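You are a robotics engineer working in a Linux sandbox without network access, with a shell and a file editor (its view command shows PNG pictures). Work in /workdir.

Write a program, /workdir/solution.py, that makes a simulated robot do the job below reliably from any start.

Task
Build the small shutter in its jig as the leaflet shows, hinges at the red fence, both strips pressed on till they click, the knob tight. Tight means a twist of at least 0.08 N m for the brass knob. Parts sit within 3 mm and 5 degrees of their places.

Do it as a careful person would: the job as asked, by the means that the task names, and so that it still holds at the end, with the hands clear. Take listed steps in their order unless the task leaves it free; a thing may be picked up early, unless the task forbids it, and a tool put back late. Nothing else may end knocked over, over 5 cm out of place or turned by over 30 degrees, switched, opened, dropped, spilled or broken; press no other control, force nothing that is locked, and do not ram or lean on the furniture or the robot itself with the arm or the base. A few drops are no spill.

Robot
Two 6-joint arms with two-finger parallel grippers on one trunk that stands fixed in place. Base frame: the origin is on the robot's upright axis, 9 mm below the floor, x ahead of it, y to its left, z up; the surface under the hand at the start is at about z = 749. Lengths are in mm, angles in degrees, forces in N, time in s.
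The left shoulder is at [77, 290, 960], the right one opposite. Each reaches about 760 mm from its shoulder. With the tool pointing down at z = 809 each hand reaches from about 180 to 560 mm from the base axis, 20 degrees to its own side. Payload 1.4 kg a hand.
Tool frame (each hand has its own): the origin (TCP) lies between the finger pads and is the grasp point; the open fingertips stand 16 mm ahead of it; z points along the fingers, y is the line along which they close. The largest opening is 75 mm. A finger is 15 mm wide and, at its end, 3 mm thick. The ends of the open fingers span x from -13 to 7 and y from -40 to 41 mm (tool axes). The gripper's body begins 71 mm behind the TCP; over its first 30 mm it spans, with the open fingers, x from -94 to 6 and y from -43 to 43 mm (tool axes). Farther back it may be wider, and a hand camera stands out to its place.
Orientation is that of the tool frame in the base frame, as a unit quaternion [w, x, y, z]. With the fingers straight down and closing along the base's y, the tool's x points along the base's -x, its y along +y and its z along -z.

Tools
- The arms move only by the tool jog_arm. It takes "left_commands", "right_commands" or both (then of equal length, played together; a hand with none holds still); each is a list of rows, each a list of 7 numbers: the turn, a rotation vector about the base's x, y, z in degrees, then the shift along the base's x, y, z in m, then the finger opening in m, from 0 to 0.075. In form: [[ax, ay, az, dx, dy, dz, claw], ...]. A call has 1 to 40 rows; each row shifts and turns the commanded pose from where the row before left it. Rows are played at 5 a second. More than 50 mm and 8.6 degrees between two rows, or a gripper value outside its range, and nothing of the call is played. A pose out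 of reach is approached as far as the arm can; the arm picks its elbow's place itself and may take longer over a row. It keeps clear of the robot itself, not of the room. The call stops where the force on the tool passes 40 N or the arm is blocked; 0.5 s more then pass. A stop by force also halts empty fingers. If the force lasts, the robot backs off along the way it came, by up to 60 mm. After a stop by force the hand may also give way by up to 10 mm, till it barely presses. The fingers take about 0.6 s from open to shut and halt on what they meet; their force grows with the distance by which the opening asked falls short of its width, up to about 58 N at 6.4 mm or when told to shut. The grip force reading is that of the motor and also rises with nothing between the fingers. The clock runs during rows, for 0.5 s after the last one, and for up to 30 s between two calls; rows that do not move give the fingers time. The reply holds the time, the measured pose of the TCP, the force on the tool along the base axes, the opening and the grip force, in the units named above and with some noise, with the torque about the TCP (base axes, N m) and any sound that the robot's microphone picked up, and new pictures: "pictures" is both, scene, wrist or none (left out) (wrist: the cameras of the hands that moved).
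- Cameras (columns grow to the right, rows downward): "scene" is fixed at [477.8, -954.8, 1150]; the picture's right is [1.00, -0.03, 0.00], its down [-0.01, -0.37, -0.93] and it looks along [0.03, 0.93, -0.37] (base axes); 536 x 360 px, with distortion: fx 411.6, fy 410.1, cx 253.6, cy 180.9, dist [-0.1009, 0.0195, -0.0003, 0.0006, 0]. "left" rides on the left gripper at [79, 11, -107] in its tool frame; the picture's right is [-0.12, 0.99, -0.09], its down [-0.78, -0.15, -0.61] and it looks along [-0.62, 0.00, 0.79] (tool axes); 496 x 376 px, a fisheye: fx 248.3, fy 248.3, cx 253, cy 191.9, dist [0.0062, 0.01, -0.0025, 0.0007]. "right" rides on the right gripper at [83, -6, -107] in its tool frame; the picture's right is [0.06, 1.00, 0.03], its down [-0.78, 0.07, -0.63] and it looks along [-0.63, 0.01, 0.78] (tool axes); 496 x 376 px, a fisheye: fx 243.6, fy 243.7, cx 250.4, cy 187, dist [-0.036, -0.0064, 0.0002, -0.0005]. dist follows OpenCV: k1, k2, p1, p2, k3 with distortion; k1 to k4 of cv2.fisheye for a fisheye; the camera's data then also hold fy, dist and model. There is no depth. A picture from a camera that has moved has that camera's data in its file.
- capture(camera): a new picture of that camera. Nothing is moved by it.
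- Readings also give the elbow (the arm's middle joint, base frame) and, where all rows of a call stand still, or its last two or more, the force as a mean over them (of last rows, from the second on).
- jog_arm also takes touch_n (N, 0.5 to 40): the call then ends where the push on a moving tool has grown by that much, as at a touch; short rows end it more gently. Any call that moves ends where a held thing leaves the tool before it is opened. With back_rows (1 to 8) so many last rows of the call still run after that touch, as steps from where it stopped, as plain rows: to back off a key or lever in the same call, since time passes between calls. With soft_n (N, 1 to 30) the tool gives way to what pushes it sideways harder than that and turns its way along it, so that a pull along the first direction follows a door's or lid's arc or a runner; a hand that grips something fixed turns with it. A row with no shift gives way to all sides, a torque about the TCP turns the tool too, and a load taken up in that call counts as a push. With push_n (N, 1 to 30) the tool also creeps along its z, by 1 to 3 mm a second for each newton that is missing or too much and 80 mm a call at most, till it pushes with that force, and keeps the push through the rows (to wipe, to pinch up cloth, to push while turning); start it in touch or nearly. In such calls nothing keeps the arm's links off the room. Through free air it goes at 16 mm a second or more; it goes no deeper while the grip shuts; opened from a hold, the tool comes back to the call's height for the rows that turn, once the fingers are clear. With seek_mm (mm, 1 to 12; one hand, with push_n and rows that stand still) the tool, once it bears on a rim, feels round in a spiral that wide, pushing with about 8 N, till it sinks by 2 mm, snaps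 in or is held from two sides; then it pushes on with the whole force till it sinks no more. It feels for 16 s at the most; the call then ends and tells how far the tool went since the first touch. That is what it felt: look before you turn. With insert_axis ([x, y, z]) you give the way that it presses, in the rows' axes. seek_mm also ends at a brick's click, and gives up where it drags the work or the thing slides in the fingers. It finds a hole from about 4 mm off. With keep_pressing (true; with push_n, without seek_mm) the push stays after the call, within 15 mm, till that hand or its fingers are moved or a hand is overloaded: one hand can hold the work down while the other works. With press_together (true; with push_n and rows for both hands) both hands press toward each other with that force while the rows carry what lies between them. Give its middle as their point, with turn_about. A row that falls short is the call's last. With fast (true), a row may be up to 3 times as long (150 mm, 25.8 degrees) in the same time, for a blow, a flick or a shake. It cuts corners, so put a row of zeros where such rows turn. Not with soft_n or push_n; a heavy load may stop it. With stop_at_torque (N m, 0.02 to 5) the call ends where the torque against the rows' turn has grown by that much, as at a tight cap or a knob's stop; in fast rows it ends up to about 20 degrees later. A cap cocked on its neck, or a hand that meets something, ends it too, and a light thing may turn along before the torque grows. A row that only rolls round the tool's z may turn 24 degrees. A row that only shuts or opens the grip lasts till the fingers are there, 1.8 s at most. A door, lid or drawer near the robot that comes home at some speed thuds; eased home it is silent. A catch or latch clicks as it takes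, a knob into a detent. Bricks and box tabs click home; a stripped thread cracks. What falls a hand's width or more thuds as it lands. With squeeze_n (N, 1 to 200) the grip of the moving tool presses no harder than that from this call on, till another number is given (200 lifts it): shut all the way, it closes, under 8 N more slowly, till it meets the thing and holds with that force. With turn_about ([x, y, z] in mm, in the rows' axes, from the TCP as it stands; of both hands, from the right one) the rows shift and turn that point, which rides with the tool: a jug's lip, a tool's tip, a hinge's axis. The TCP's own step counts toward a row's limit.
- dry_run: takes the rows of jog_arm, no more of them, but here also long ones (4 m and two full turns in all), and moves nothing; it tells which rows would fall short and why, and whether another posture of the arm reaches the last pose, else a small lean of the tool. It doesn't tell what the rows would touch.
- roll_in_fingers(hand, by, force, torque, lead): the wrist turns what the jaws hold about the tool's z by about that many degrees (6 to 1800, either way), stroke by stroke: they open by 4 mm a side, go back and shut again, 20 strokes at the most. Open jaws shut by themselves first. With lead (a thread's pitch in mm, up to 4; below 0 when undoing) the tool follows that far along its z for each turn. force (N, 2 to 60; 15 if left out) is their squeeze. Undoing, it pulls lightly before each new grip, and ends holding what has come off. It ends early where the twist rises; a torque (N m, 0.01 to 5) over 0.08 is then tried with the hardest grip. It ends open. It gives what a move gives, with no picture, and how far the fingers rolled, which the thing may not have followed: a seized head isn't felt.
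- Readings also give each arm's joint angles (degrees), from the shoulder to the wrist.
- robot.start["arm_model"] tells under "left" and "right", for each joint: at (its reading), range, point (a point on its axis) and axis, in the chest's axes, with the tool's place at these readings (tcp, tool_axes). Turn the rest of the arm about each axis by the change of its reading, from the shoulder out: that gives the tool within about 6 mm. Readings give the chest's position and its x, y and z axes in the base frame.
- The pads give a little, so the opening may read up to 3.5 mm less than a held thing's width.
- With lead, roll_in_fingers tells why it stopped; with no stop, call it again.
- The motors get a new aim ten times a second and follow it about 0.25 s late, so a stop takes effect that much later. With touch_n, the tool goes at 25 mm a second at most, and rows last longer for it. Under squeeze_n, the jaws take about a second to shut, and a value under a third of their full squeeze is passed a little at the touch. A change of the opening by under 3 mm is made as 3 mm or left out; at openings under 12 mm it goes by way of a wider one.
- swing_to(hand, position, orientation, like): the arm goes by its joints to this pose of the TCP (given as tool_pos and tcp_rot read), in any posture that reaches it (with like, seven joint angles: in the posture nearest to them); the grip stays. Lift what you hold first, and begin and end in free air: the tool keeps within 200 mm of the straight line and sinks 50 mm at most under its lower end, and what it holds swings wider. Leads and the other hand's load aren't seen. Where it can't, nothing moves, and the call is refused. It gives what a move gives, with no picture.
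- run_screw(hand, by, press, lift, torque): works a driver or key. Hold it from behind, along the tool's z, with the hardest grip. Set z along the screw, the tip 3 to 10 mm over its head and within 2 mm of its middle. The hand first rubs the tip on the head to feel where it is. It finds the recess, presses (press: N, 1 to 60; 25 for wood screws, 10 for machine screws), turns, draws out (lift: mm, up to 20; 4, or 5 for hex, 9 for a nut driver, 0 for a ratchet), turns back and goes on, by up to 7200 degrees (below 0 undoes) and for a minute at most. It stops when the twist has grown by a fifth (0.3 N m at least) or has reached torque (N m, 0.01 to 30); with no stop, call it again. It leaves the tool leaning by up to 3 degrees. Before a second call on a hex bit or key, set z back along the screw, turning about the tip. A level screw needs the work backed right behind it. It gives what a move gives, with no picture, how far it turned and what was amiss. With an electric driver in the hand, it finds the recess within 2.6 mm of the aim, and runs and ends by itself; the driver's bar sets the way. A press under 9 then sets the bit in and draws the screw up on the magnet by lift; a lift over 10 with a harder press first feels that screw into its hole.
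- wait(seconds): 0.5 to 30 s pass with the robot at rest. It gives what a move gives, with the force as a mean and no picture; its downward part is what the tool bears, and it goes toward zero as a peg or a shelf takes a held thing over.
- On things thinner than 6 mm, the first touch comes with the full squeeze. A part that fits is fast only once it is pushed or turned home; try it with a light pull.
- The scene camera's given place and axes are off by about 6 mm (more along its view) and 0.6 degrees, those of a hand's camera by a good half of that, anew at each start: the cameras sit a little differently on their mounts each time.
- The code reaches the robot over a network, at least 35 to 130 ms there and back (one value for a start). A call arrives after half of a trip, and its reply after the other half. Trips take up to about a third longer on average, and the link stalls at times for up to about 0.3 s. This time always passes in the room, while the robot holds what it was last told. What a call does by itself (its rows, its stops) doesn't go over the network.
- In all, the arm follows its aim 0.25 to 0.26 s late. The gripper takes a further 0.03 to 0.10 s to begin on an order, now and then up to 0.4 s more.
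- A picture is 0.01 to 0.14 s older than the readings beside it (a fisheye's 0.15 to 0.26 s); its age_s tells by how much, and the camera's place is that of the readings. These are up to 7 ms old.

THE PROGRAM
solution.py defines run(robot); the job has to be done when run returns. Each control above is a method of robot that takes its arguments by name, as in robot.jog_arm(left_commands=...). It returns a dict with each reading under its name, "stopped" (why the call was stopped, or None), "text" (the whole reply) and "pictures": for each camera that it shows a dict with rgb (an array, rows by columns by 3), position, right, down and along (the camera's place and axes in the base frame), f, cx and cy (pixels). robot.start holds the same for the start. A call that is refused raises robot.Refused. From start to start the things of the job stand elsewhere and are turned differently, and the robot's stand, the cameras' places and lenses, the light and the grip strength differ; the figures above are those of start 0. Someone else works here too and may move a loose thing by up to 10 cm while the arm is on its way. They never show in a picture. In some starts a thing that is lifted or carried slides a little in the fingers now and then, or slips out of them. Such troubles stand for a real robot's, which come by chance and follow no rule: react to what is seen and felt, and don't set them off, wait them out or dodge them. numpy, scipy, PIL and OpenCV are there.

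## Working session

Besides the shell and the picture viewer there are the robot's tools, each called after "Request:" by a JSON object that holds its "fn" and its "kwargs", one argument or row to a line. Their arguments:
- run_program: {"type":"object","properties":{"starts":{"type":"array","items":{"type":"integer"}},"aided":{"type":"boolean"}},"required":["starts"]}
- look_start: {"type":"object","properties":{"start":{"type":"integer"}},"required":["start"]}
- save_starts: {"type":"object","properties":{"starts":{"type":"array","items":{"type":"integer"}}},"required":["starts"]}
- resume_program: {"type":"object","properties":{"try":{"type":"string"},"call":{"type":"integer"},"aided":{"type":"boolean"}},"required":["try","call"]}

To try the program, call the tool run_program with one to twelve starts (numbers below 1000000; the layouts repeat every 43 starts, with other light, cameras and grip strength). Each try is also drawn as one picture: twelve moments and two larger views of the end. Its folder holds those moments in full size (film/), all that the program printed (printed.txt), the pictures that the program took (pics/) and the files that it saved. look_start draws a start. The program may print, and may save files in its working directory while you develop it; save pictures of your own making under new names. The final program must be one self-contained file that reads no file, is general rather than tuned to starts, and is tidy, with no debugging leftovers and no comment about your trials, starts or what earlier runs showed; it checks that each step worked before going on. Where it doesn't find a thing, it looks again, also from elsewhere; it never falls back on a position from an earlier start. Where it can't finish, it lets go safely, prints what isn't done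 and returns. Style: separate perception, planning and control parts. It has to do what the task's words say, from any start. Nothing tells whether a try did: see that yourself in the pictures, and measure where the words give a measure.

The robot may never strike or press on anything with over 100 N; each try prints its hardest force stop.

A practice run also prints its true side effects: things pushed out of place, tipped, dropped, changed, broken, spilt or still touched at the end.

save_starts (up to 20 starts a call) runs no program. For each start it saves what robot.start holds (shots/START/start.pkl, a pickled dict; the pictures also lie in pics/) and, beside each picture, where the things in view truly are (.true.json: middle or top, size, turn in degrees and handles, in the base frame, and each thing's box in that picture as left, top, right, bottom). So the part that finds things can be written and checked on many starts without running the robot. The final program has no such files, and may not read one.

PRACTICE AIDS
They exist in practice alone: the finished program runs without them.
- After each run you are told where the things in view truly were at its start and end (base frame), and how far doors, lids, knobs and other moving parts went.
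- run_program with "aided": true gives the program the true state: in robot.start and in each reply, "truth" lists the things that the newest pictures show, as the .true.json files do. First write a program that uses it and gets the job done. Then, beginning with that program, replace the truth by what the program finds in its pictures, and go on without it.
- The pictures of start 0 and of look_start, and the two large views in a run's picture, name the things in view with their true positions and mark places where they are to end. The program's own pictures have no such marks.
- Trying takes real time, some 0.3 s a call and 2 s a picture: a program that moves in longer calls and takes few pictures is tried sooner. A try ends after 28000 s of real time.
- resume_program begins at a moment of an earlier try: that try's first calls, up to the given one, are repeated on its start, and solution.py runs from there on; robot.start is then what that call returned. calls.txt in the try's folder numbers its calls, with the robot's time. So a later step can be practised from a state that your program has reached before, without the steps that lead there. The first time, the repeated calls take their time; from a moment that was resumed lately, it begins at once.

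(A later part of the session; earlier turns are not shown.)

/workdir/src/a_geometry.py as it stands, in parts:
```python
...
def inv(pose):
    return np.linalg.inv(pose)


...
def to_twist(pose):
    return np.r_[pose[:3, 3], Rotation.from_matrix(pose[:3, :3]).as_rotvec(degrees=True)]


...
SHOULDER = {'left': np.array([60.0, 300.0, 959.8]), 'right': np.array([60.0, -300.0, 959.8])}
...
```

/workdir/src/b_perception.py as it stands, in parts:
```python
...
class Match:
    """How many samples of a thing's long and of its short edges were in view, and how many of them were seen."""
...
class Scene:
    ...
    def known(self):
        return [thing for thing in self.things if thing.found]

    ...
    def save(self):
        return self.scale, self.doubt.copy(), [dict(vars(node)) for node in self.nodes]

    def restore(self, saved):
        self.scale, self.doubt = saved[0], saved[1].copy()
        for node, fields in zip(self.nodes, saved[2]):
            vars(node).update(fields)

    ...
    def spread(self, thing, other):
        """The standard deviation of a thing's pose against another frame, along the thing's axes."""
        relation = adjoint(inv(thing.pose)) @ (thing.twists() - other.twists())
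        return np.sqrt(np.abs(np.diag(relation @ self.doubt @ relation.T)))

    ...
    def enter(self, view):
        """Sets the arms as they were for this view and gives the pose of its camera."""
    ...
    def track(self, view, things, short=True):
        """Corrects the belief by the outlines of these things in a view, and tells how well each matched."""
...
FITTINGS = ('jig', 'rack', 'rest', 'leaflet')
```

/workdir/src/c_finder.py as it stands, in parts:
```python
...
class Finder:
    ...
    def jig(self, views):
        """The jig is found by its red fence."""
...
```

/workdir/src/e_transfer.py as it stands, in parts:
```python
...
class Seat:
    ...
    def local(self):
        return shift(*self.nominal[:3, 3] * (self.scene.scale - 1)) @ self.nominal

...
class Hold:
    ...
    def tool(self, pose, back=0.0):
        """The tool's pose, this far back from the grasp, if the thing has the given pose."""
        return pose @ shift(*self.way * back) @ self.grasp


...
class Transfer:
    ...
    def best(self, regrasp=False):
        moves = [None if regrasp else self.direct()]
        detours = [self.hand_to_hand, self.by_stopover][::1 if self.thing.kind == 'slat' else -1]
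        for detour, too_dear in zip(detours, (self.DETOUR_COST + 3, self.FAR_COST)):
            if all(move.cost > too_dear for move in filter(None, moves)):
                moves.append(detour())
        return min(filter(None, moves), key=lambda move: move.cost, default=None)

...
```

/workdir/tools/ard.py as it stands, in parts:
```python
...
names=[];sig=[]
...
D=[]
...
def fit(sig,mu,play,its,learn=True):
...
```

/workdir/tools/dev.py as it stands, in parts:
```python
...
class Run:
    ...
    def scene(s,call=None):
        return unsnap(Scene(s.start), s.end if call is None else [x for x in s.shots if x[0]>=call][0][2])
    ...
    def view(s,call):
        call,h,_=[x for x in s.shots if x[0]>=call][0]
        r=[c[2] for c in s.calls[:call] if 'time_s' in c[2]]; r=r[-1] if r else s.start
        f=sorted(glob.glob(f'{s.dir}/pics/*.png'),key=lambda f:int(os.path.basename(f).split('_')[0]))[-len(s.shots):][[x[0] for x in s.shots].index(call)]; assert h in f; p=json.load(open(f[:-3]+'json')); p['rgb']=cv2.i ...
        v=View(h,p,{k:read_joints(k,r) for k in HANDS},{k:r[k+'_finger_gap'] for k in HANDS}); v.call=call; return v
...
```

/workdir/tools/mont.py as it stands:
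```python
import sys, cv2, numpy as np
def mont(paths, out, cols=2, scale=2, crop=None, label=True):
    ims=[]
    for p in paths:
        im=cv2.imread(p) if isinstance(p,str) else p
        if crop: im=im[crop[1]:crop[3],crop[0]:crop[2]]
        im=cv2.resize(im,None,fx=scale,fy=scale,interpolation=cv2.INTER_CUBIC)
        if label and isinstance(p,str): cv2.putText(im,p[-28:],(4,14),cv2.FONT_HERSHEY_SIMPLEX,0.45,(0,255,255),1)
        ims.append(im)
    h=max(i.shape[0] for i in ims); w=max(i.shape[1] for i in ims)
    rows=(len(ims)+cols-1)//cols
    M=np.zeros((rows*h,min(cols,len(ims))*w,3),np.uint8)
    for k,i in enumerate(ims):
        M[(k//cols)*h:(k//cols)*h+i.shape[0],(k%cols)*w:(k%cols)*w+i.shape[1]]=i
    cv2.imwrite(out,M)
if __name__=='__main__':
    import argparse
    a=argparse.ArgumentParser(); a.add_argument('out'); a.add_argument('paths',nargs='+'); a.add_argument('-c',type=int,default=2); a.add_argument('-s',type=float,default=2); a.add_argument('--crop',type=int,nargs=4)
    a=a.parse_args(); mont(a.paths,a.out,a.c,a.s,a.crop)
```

View /workdir/view/o.png

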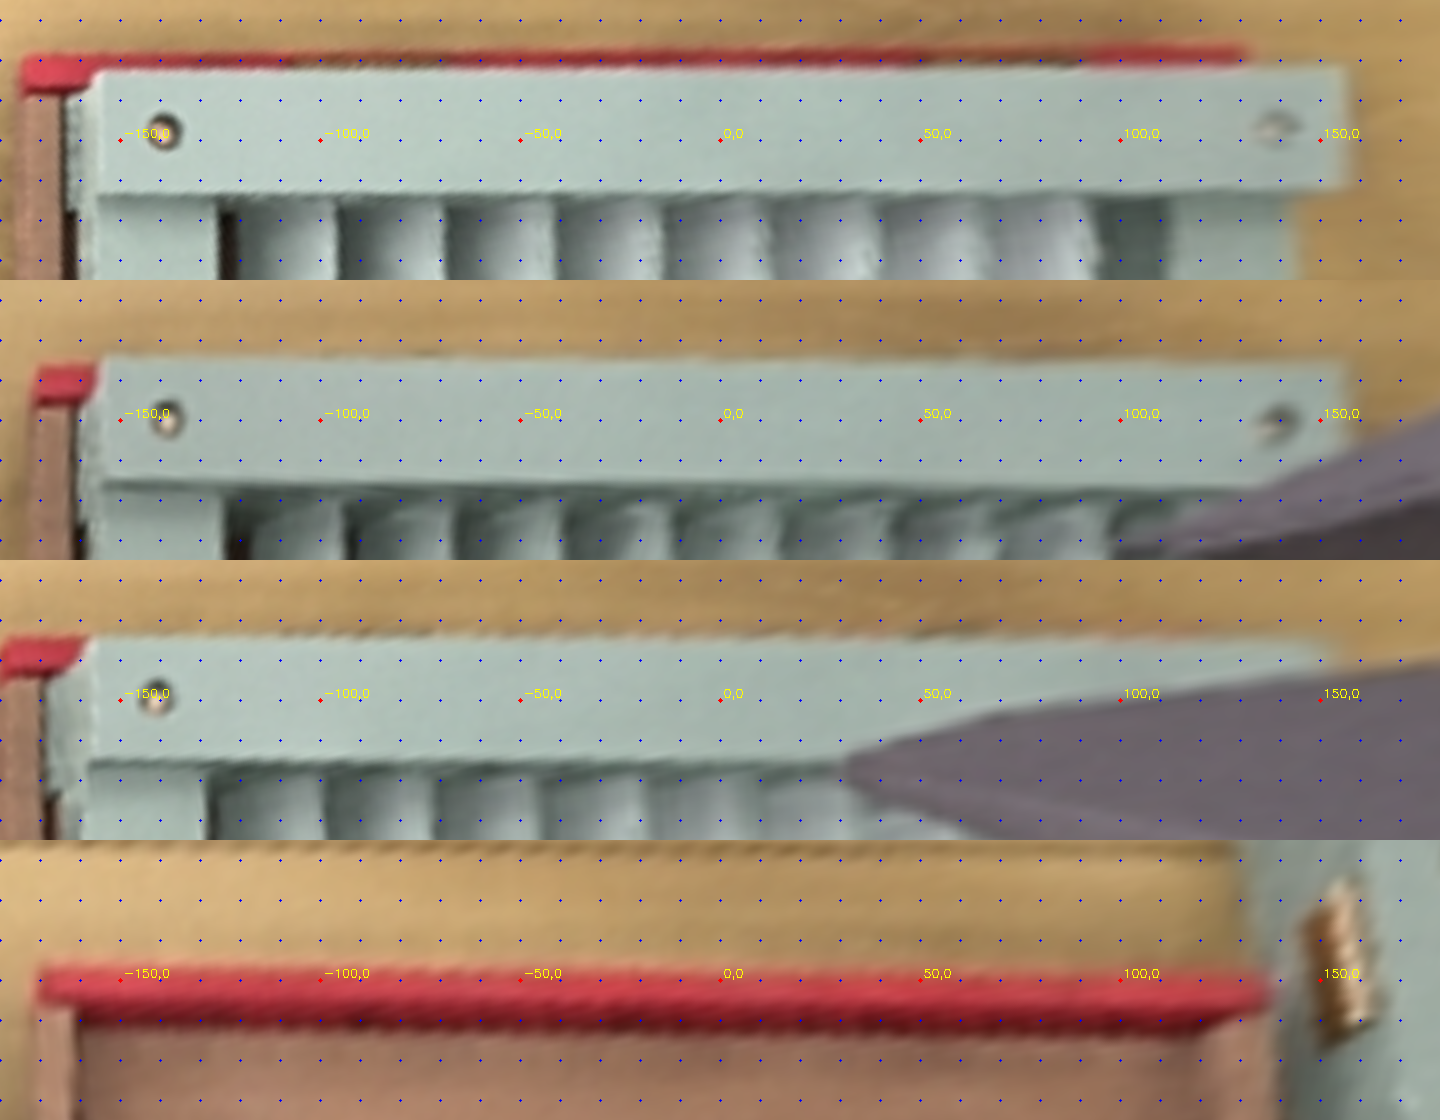

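```bash
cd /workdir && cat > tools/res.py <<'E'
"""res.py run a b: free camera fit on the fixed things against the belief before each picture"""
exec(open('/workdir/tools/dev.py').read())
def free(R,call):
    v=R.view(call); sc=R.scene(call); fixed=[sc.jig]+[t for t in sc.known() if t.parent is sc.jig and t.kind not in FITTINGS]
    sc.enter(v); cam=sc.cameras[v.hand]; tool=sc.tools[v.hand]; tip=inv(cam.pose)@tool.pose; was=inv(sc.jig.pose)@cam.pose; sv=sc.save(); play=tool.local[12:].copy()
    m0=sum(sc.track(v,fixed).values(),Match()); a=inv(sc.jig.pose)@cam.pose; best=None
    for k in range(3):
        sc.restore(sv); sc.doubt[cam.block,cam.block]+=np.diag([2,2,2,.3,.3,.3])**2
        m=sum(sc.track(v,fixed).values(),Match())
        if not best or m.score>best[0].score: best=m,inv(sc.jig.pose)@cam.pose,sc.spread(sc.jig,cam)
    return v,m0,best[0],to_twist(a@inv(was)),to_twist(best[1]@inv(was)),best[2],play
if __name__=='__main__':
    R=Run(sys.argv[1])
    for c,h,_ in R.shots:
        if int(sys.argv[2])<=c<=int(sys.argv[3]):
            v,m0,m,a,b,s,p=free(R,c); print(c,h[0],v.joints[h].round().astype(int),'%d/%d %d/%d'%(m0.seen,m0.total,m.seen,m.total),a[:3].round(1),b[:3].round(1),s[:3].round(1),p)
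E
python3 tools/res.py 028_start11 600 648
```

```text
600 r [ 51  57  37  73  -9 -47] 276/452 279/453 [ 1.9 -3.7 -1.4] [ 2.3 -4.7 -0.7] [0.3 0.4 0.5] [ 0.05 -0.04  0.01  0.02  0.02 -0.03]
603 l [-31  41  74  65   1 -47] 557/733 563/733 [-0.5  0.4 -0.1] [-0.5  0.5 -0.1] [0.1 0.2 0.2] [ 0.    0.   -0.   -0.01 -0.01 -0.  ]
611 r [ -5  31  98   2 -12 -14] 37/63 39/63 [1.2 1.9 0.4] [1.2 2.3 0.3] [1.7 1.3 1.3] [ 0. -0.  0.  0. -0.  0.]
614 r [ -6  40 104 -11 -13 -15] 37/50 37/50 [0.  0.3 0.4] [0.1 0.4 0.6] [1.7 1.4 1. ] [-0.05 -0.03 -0.04 -0.04  0.01 -0.01]
623 l [-12  36  58  51 -10  36] 212/283 217/283 [0.8 3.  1.2] [1.4 3.6 0.5] [0.6 0.4 0.7] [ 0.  0.  0. -0. -0. -0.]
624 r [ 26  66  37  50 -40 -66] 148/334 221/346 [ 1.5 -0.4 -1.4] [ 2.1 -7.4 -1.1] [0.6 0.9 0.4] [-0. -0. -0. -0.  0. -0.]
629 l [-12  36  58  51 -10  36] 156/188 159/188 [ 0.  -0.5 -0.2] [-0.3 -2.8  0.1] [0.6 0.6 0.8] [ 0.24 -0.04 -0.09 -0.19 -0.01 -0.27]
630 r [ 26  69  41  45 -40 -66] 215/260 221/264 [ 0.4 -0.5 -0. ] [ 0.8 -4.3 -0.1] [0.6 0.9 0.2] [ 0.07  0.09  0.12  0.21 -0.06  0.02]
633 l [-12  36  58  51 -10  36] 137/165 140/165 [ 0.  -0.1 -0. ] [-0.2 -2.1  0.2] [0.6 0.8 0.8] [ 0.19 -0.02 -0.08 -0.2  -0.   -0.23]
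634 r [ 26  67  41  44 -40 -66] 222/301 227/301 [ 0.2 -0.2  0.4] [ 1.2 -2.3  0.7] [0.5 0.9 0.2] [ 0.11  0.08  0.16  0.33 -0.09 -0.03]
638 l [-12  36  58  51 -10  36] 156/179 159/179 [-0.1 -0.3 -0.1] [-0.7 -2.4 -0.1] [0.6 0.7 0.8] [ 0.19 -0.01 -0.07 -0.22 -0.02 -0.26]
639 r [ 26  68  43  41 -41 -66] 180/235 202/243 [ 0.2 -0.5 -0.5] [ 2.5 -1.8 -0.3] [0.6 0.8 0.2] [ 0.12  0.03  0.15  0.34 -0.1  -0.06]
643 l [-12  36  58  51 -10  36] 168/188 168/188 [-0.  -0.2  0. ] [-0.4 -2.4  0.6] [0.6 0.7 0.8] [ 0.17  0.   -0.07 -0.21 -0.02 -0.23]
644 r [ 26  65  37  51 -41 -67] 279/392 282/384 [ 1.1 -2.3 -1.1] [ 0.5 -6.4 -1.9] [0.5 0.5 0.3] [ 0.11  0.04  0.1   0.18 -0.09 -0.06]
646 l [-26  10  85  72   3  69] 420/626 431/626 [ 0.1 -0.2 -0.8] [ 1.6 -0.2 -3.5] [0.4 0.3 0.6] [ 0.04  0.   -0.01 -0.03 -0.   -0.01]
648 l [-12  20  82  53   2  53] 402/592 399/592 [ 2.2 -1.1  0.2] [ 3.2 -1.2 -0.9] [0.4 0.3 0.5] [ 0.01  0.   -0.   -0.01 -0.   -0.  ]
```

```bash
cd /workdir && cat tools/poses.py tools/ard.py
```

```text
"""poses.py runs...: camera poses against the jig from each picture alone -> /workdir/data/poses_RUN.pkl"""
exec(open('/workdir/tools/dev.py').read())
os.makedirs('/workdir/data',exist_ok=True)
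for name in sys.argv[1:]:
    R=Run(name); end=R.scene(); out=[]; sc=Scene(R.start)
    for v in R.views(1):
        unsnap(sc,R.snaps.get(v.call,R.end))
        seated=[k for k,t in enumerate(sc.things) if t.found and t.parent is sc.jig and t.kind not in FITTINGS]
        if v.call<=30:
            unsnap(sc,R.end); seated=[]
            for t in sc.things: t.found=t.kind=='jig'
        sc.scale=end.scale
        for k in seated:
            if end.things[k].parent is end.jig: sc.things[k].local=end.things[k].local
        sc.enter(v); cam=sc.cameras[v.hand]
        for it in range(2):
            sc.doubt[:]=0; sc.doubt[cam.block,cam.block]=np.diag(np.square([3,3,3,.7,.7,.7]))
            m=sum(sc.track(v,[sc.jig]+[sc.things[k] for k in seated]).values(),Match())
        P=sc.doubt[cam.block,cam.block]; info=inv(P)-np.diag(1/np.square([3,3,3,.7,.7,.7]))
        prev=[c[2] for c in R.calls[:v.call] if 'time_s' in c[2] and v.hand+'_commands' in c[1]]
        if m.seen>60 and m.share>.6: out.append(dict(call=v.call,hand=v.hand,joints=v.joints[v.hand],pose=inv(sc.jig.pose)@cam.pose,info=info,share=m.share,held=[t.kind for t in sc.things if t.parent is sc.tools[v.hand]]))
    s0=Scene(R.start); given={h:s0.cameras[h].local for h in HANDS}
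    for v in R.views(0,8): s0.calibrate_mount(v)
    pickle.dump(dict(views=out,jig=end.jig.pose,given=given,mount={h:s0.cameras[h].local for h in HANDS}),open(f'/workdir/data/poses_{name}.pkl','wb')); print(name,len(out),len(R.shots))
exec(open('/workdir/tools/dev.py').read())
names=[];sig=[]
def add(n,s): names.append(n); sig.append(s)
for k in range(7):
    for a,s in zip(('x','y','z','rx','ry','rz'),(1.5,1.5,1.5,.6,.6,.6)): add(f'L{k}{a}',s)
for k in range(6): add(f'off{k+1}',1.5)
for k in range(6): add(f'sag{k+1}',.4)
for k in range(6): add(f'gain{k+1}',.5)
for k in range(6): add(f'quad{k+1}',.5)
for k in range(6): add(f'back{k+1}',.3)
for a,s in zip(('x','y','z','rx','ry','rz'),(.5,.5,.5,.3,.3,.3)): add('M'+a,s)
N=len(names); sig=np.array(sig); mu=np.zeros(N)
MID=np.array([0,40,80,50,0,0])
def model(h,j,p,M):
    fr=joint_frames(h,j); w=weight_torques(fr); u=np.radians(j-MID)
    feats=[np.ones(6),w,u,u*u,np.tanh(w/.05)]
    e=sum(f*p[42+6*i:48+6*i] for i,f in enumerate(feats))
    T=shift(*SHOULDER[h]); H=np.zeros((6,N)); JT=np.zeros((6,6))
    for k,ax in enumerate(JOINT_AXES):
        T=T@from_twist(p[6*k:6*k+6]); A=adjoint(T); H[:,6*k:6*k+6]=A; JT[:,k]=A[:,3+'xyz'.index(ax)]
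        T=T@turn(ax,j[k]+e[k])@(LINKS[k] if k<5 else np.eye(4))
    T=T@shift(z=40)@from_twist(p[36:42]); H[:,36:42]=adjoint(T); T=T@shift(z=-40)@LINKS[5]@M@from_twist(p[-6:]); H[:,-6:]=adjoint(T)
    for i,f in enumerate(feats): H[:,42+6*i:48+6*i]=JT*f
    A=adjoint(inv(T)); return T,A@H,A@JT
D=[]
for f in sorted(glob.glob('/workdir/data/poses_*')):
    d=pickle.load(open(f,'rb')); keep=[]
    for v in sorted(d['views'],key=lambda v:-np.linalg.slogdet(v['info']+np.eye(6)*1e-3)[1]):
        if all(k['hand']!=v['hand'] or np.abs(k['joints']-v['joints']).max()>5 for k in keep): keep.append(v)
    d['views']=keep; d['p']=np.zeros(2*N+4); d['name']=f[-12:-4]; D.append(d)
    for v in keep: v['w']=1
def fit(sig,mu,play,its,learn=True):
  for it in range(its):
    S=[];V=[];pl=[];ll=0
    for d in D:
        P0=np.r_[sig,sig,30,30,30,5]**2+1e-10; m0=np.r_[mu,mu,0,0,0,0]; L=np.diag(1/P0); b=(m0-d['p'])/P0; rows=[]
        J=d['jig']@from_twist(np.r_[d['p'][-4:-1],0,0,d['p'][-1]]); q=((m0-d['p'])**2/P0).sum(); ld=np.log(P0).sum()
        for v in d['views']:
            s=HANDS.index(v['hand']); T,H,JT=model(v['hand'],v['joints'],d['p'][s*N:s*N+N],d['mount'][v['hand']])
            r=to_twist(inv(T)@J@v['pose']); F=np.zeros((6,2*N+4)); F[:,s*N:s*N+N]=H; F[:,-4:]=-adjoint(inv(T)@J)[:,[0,1,2,5]]
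            W=inv(inv(v['info']+1e-4*np.eye(6))*.5+(JT*play**2)@JT.T)*v['w']; L+=F.T@W@F; b+=F.T@W@r; rows.append((r,F,W,JT)); q+=r@W@r; ld-=np.linalg.slogdet(W)[1]
        C=inv(L); x=C@b; d['p']=d['p']+x; ll+=-.5*(q-b@x+ld+np.linalg.slogdet(L)[1])
        for v,(r,F,W,JT) in zip(d['views'],rows):
            e=r-F@x; K=(play**2)[:,None]*JT.T@W; pl.append((K@e)**2+play**2-np.diag(K@JT)*play**2+np.diag(K@F@C@F.T@K.T)); v['w']=min(1,(8+6)/(8+e@W@e/v['w'])); v['e']=e
        S+=[d['p'][:N],d['p'][N:2*N]]; V+=[np.diag(C)[:N],np.diag(C)[N:2*N]]
    S=np.array(S);V=np.array(V)
    if it>1 and learn:
        g=(1-V/(sig**2+1e-10)).clip(1e-4); mu=mu+((S-mu).sum(0)/g.sum(0))*np.isin(names,MEANS)*.7
        sig=np.sqrt(((S-mu)**2).sum(0)/g.sum(0))*(sig>1e-3); sig=np.where(np.isin(names,MEANS),np.maximum(sig,.01),sig); play=np.sqrt(np.mean(pl,0))
  print('ll',round(ll),'play',play,'views',sum(len(d['views']) for d in D)); print({n:(round(float(m),2),round(float(s),2)) for n,m,s in zip(names,mu,sig) if s>.03 or abs(m)>.01})
  return sig,mu,play,S
MEANS=['L0ry']+[f'sag{k}' for k in range(2,7)]+[f'back{k}' for k in range(4,7)]
if __name__=='__main__':
    base=np.array([n.startswith(('L0','off','sag','M')) for n in names])
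    fit(sig*base,mu,np.full(6,.1),12)
    s,m,p,S=fit(sig,mu,np.full(6,.1),25)
    big=np.flatnonzero(s>.25); np.set_printoptions(precision=1); print([names[k] for k in big]); print(S[:,big])
```

```bash
cd /workdir && python3 tools/poses.py 028_start{10,9,12} & python3 tools/poses.py 028_start{11,15}; wait; cat > /tmp/a.py <<'E'
__name__='x'
exec(open('/workdir/tools/ard.py').read())
D[:]=[d for d in D if d['name'].split('start')[1] in ('9','10','11','15','12')]
base=np.array([n.startswith(('L0','off','sag','M')) for n in names])
fit(sig*base,mu,np.full(6,.1),12)
s,m,p,S=fit(sig,mu,np.full(6,.1),25)
big=np.flatnonzero(s>.2); np.set_printoptions(precision=1); print([names[k] for k in big]); print(S[:,big])
E
python3 /tmp/a.py
```

```text
028_start11 222 232
028_start15 72 125
028_start10 192 206
028_start9 85 91
028_start12 97 107
ll 690 play [0.08 0.04 0.04 0.06 0.05 0.05] views 340
{'L0x': (0.0, 9.8), 'L0y': (0.0, 2.48), 'L0z': (0.0, 1.97), 'L0rx': (0.0, 0.16), 'L0ry': (-0.82, 0.22), 'L0rz': (0.0, 0.13), 'off1': (0.0, 0.32), 'off2': (0.0, 0.32), 'off3': (0.0, 0.28), 'off4': (0.0, 2.23), 'off5': (0.0, 1.63), 'off6': (0.0, 1.94), 'sag2': (0.05, 0.01), 'sag3': (0.04, 0.03), 'sag4': (0.19, 0.04), 'sag5': (0.34, 0.04), 'sag6': (1.16, 0.13), 'back4': (0.07, 0.05), 'back5': (0.07, 0.03), 'back6': (0.02, 0.01), 'Mx': (0.0, 0.26), 'My': (0.0, 0.18), 'Mz': (0.0, 0.45), 'Mrx': (0.0, 0.14), 'Mrz': (0.0, 0.13)}
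ll 747 play [0.09 0.03 0.03 0.05 0.03 0.04] views 340
{'L0x': (0.0, 10.25), 'L0y': (0.0, 2.62), 'L0z': (0.0, 0.93), 'L0rx': (0.0, 0.18), 'L0ry': (-0.82, 0.21), 'L0rz': (0.0, 0.08), 'L1y': (0.0, 0.32), 'L1z': (0.0, 0.94), 'L1rx': (0.0, 0.08), 'L1ry': (0.0, 0.11), 'L1rz': (0.0, 0.33), 'L2x': (0.0, 0.79), 'L2y': (0.0, 0.31), 'L2z': (0.0, 0.67), 'L2rx': (0.0, 0.04), 'L2ry': (0.0, 0.11), 'L2rz': (0.0, 0.04), 'L3x': (0.0, 0.03), 'L3y': (0.0, 0.31), 'L3z': (0.0, 0.51), 'L3rx': (0.0, 0.04), 'L3ry': (0.0, 0.82), 'L3rz': (0.0, 0.07), 'L4x': (0.0, 0.19), 'L4y': (0.0, 0.31), 'L4rx': (0.0, 0.53), 'L4rz': (0.0, 0.16), 'L5x': (0.0, 0.18), 'L5y': (0.0, 0.57), 'L5z': (0.0, 0.22), 'L5rx': (0.0, 0.87), 'L5ry': (0.0, 0.1), 'L5rz': (0.0, 0.68), 'L6x': (0.0, 0.18), 'L6y': (0.0, 0.28), 'L6z': (0.0, 0.22), 'L6rz': (0.0, 0.66), 'off1': (0.0, 0.19), 'off2': (0.0, 0.27), 'off3': (0.0, 0.27), 'off4': (0.0, 2.06), 'off5': (0.0, 1.31), 'off6': (0.0, 1.69), 'sag2': (0.05, 0.01), 'sag3': (0.04, 0.01), 'sag4': (0.21, 0.01), 'sag5': (0.36, 0.01), 'sag6': (0.64, 0.2), 'gain3': (0.0, 0.06), 'gain4': (0.0, 0.05), 'quad3': (0.0, 0.19), 'quad4': (0.0, 0.06), 'quad5': (0.0, 0.13), 'back2': (0.0, 0.05), 'back3': (0.0, 0.05), 'back4': (0.06, 0.04), 'back5': (0.08, 0.03), 'back6': (0.07, 0.01), 'Mx': (0.0, 0.04), 'My': (0.0, 0.06), 'Mz': (0.0, 0.32), 'Mrx': (0.0, 0.13), 'Mrz': (0.0, 0.1)}
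['L0x', 'L0y', 'L0z', 'L0ry', 'L1y', 'L1z', 'L1rz', 'L2x', 'L2y', 'L2z', 'L3y', 'L3z', 'L3ry', 'L4y', 'L4rx', 'L5y', 'L5z', 'L5rx', 'L5rz', 'L6y', 'L6z', 'L6rz', 'off2', 'off3', 'off4', 'off5', 'off6', 'sag6', 'Mz']
[[ -1.3   3.5   0.5  -0.9  -0.2   0.5   0.4   0.3  -0.1   0.8  -0.2  -0.5  -0.3  -0.2   0.4  -0.3  -0.1   1.2  -0.3   0.1  -0.1  -0.2   0.3   0.1  -2.1   2.8  -1.6
    0.7  -0.1]
 [  0.9  -3.5  -0.5  -1.2  -0.   -0.5  -0.3   0.3  -0.   -0.   -0.    0.3  -0.1  -0.   -0.    0.2  -0.   -0.   -0.4   0.   -0.   -0.3   0.3   0.1  -0.4  -0.   -2.2
    0.6  -0.3]
 [ -7.3   2.    0.5  -0.8   0.1   0.5  -0.2  -0.3   0.1   0.1   0.1   0.6   0.    0.1  -0.    0.3  -0.    0.   -0.3   0.1  -0.   -0.3   0.1   0.3   0.2  -0.1  -1.9
    0.6  -0.2]
 [  7.2  -2.1  -0.5  -1.   -0.1  -0.5   0.1   0.9  -0.1  -1.2  -0.1  -0.5   0.6  -0.1   0.    0.9  -0.1   0.1   0.    0.5  -0.1   0.    0.4  -0.1   3.6   0.1   0.2
    0.6  -0.3]
 [ -4.8  -0.2   0.1  -0.9   0.1   0.1  -0.1  -0.    0.1   0.    0.1  -0.   -0.3   0.1  -0.2   0.1   0.   -0.6  -0.3  -0.1   0.   -0.3  -0.1  -0.   -1.8  -1.3  -2.2
    0.6   0.2]
 [  4.6   0.2  -0.1  -0.9   0.   -0.1   0.    0.1   0.   -0.1   0.    0.1  -0.1   0.   -0.1   0.    0.   -0.2   0.3  -0.1   0.    0.3   0.   -0.   -0.5  -0.4   1.8
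    0.6  -0. ]
 [-12.2  -0.3   0.5  -0.7   0.1   0.5  -0.1   0.3   0.1   0.4   0.1   0.1  -0.3   0.1  -0.1   0.5   0.   -0.2   0.    0.    0.    0.   -0.2  -0.4  -1.9  -0.6   0.
    0.6  -0. ]
 [ 11.5   0.2  -0.5  -0.5  -0.1  -0.5  -0.1   0.5  -0.1  -0.8  -0.1   0.1   0.4  -0.1  -0.1   0.5  -0.   -0.1  -0.2   0.   -0.   -0.2  -0.1  -0.4   2.7  -0.3  -1.4
    0.6   0.2]
 [ -7.3   0.2   0.3  -0.8  -0.1   0.3  -0.2   0.   -0.1  -0.1  -0.1   0.3  -0.3  -0.1  -0.1   0.   -0.   -0.4  -0.1   0.   -0.   -0.1   0.    0.   -2.1  -0.9  -0.5
    0.6  -0.2]
 [  7.1  -0.3  -0.3  -0.6   0.1  -0.3   0.1  -0.3   0.1  -0.1   0.1   0.4   0.1   0.1  -0.   -0.2  -0.1  -0.1   0.1   0.3  -0.1   0.1  -0.1   0.1   0.4  -0.2   0.6
    0.6  -0. ]]
```

```bash
cd /workdir && cat > /tmp/a.py <<'E'
exec(open('/workdir/tools/dev.py').read())
R=Run(sys.argv[1]); last=None
for c in sorted(R.snaps):
    d=R.snaps[c]; N=d['nodes']; jig=[n for n in N if n.get('kind')=='jig'][0]
    x=np.r_[N[2]['local'][:6],N[5]['local'][:6],N[1]['local'][:3,3]-SHOULDER['left'],N[4]['local'][:3,3]-SHOULDER['right'],jig['local'][:2,3],N[0]['local'][2,3],d['scale']*100]
    w=np.r_[np.ones(12)*4,np.ones(9)*.5,3]
    if c>28 and (last is None or (np.abs(x-last)*w).max()>1): print(c,x.round(1)); last=x
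P=np.sqrt(np.diag(d['doubt'])); sc=R.scene(); print(P[sc.tools['right'].block], sc.tools['right'].local[6:12],sc.tools['left'].local[6:12])
E
python3 /tmp/a.py 028_start11
```

```text
30 [ -1.4  -0.2  -0.2   0.8  -0.1  -2.5  -1.5   0.   -0.3   4.6   0.2  -0.1  -0.4   0.5   1.4  -0.1  -1.   -1.6 467.7  57.  748.   99.1]
39 [ -1.4  -0.2  -0.1   0.7  -0.1  -2.5  -1.4   0.1  -0.1   4.4   0.2  -0.   -0.3   0.7   1.   -0.3  -1.3  -1.2 468.   57.2 747.   99.1]
76 [ -1.4  -0.2   0.2   0.4  -0.1  -2.6  -1.5   0.1  -0.    4.3   0.2  -0.   -0.4   0.5   1.4  -0.1  -1.   -1.6 468.1  56.8 746.5  99. ]
320 [ -1.5  -0.1   0.4   0.2  -0.2  -2.6  -1.3   0.2   0.1   4.1   0.2   0.1  -0.4   0.8   1.3   0.   -1.4  -1.5 467.7  57.1 745.7  98.8]
466 [ -1.6  -0.1   0.5   0.2  -0.2  -2.7  -1.3   0.1   0.3   3.9   0.4   0.2  -0.3   1.    1.    0.2  -1.6  -1.1 467.4  57.2 745.   98.8]
600 [ -1.6  -0.    0.4   0.2  -0.2  -2.6  -1.2   0.3   0.    4.    0.4   0.3  -0.4   1.3   1.2  -0.7  -2.2  -1.1 467.5  57.2 744.5  98.9]
634 [ -1.5  -0.    0.4   0.2  -0.2  -2.6  -1.2   0.6  -0.3   4.1   0.4   0.3  -0.4   1.4   1.1  -1.3  -2.6  -1.  467.8  57.6 744.2  99. ]
[0.15 0.14 0.13 0.09 0.05 0.09 0.   0.01 0.02 0.06 0.1  0.37 0.05 0.04 0.05 0.06 0.06 0.06] [0.   0.06 0.08 0.41 0.7  1.09] [0.   0.05 0.03 0.35 0.59 1.49]
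```

```bash
cd /workdir && cat > /tmp/a.py <<'E'
__name__='x'
exec(open('/workdir/tools/ard.py').read())
D[:]=[d for d in D if d['name'].split('start')[1] in ('11',)]
S={'L0x':10,'L0y':2.5,'L0z':2,'L0rx':.16,'L0ry':.22,'L0rz':.1,'off1':.3,'off2':.3,'off3':.3,'off4':2.2,'off5':1.6,'off6':2,'sag2':.01,'sag3':.03,'sag4':.04,'sag5':.04,'sag6':.13,'Mx':.26,'My':.2,'Mz':.45,'Mrx':.14,'Mrz':.13}
M={'L0ry':-.82,'sag2':.05,'sag3':.04,'sag4':.2,'sag5':.35,'sag6':.64,'back4':.07,'back5':.07,'back6':.07}
fit(np.array([S.get(n,0) for n in names]),np.array([M.get(n,0) for n in names]),np.array([.08,.04,.04,.06,.05,.05]),5,False)
d=D[0]; print({n:round(float(x),2) for n,x in zip(names,d['p'][N:2*N]) if n in S}, d['p'][-4:])
for v in sorted(d['views'],key=lambda v:v['call']):
    if v['hand']=='right' and (v['joints'][2]<48 or v['call']>590): print(v['call'],v['joints'].round(),(v['pose'][:3,:3]@v['e'][:3]).round(1),'%.1f'%v['w'],v['held'])
R=Run('028_start11'); sc=R.scene(); print(to_twist(inv(d['mount']['right'])@sc.cameras['right'].local),to_twist(inv(d['mount']['left'])@sc.cameras['left'].local))
E
python3 /tmp/a.py | tail -n +3
```

```text
{'L0x': 6.67, 'L0y': -2.01, 'L0z': -1.3, 'L0rx': 0.28, 'L0ry': -1.03, 'L0rz': 0.01, 'off1': 0.07, 'off2': 0.48, 'off3': -0.03, 'off4': 3.96, 'off5': 0.32, 'off6': 0.15, 'sag2': 0.05, 'sag3': 0.07, 'sag4': 0.21, 'sag5': 0.35, 'sag6': 0.65, 'Mx': 0.61, 'My': 0.01, 'Mz': -0.61, 'Mrx': -0.04, 'Mrz': 0.07} [-10.07   0.35  -0.44   1.3 ]
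570 [15. 56. 48. 61.  4. 21.] [-0.2 -4.6 -1.7] 0.1 []
580 [ 51.  57.  48.  64.  -8. -47.] [1.  0.7 2.5] 0.4 ['three-hole strip']
600 [ 51.  57.  37.  73.  -9. -47.] [ 1.2 -2.3 -1.1] 0.3 []
634 [ 26.  67.  41.  44. -40. -66.] [-0.3 -3.6 -1.5] 0.1 ['two-hole strip']
644 [ 26.  65.  37.  51. -41. -67.] [-0.1 -9.5 -4.3] 0.0 []
[-0.17 -0.11 -0.55 -0.08  0.14 -0.04] [ 0.21 -0.22 -0.16 -0.13 -0.06  0.02]
```

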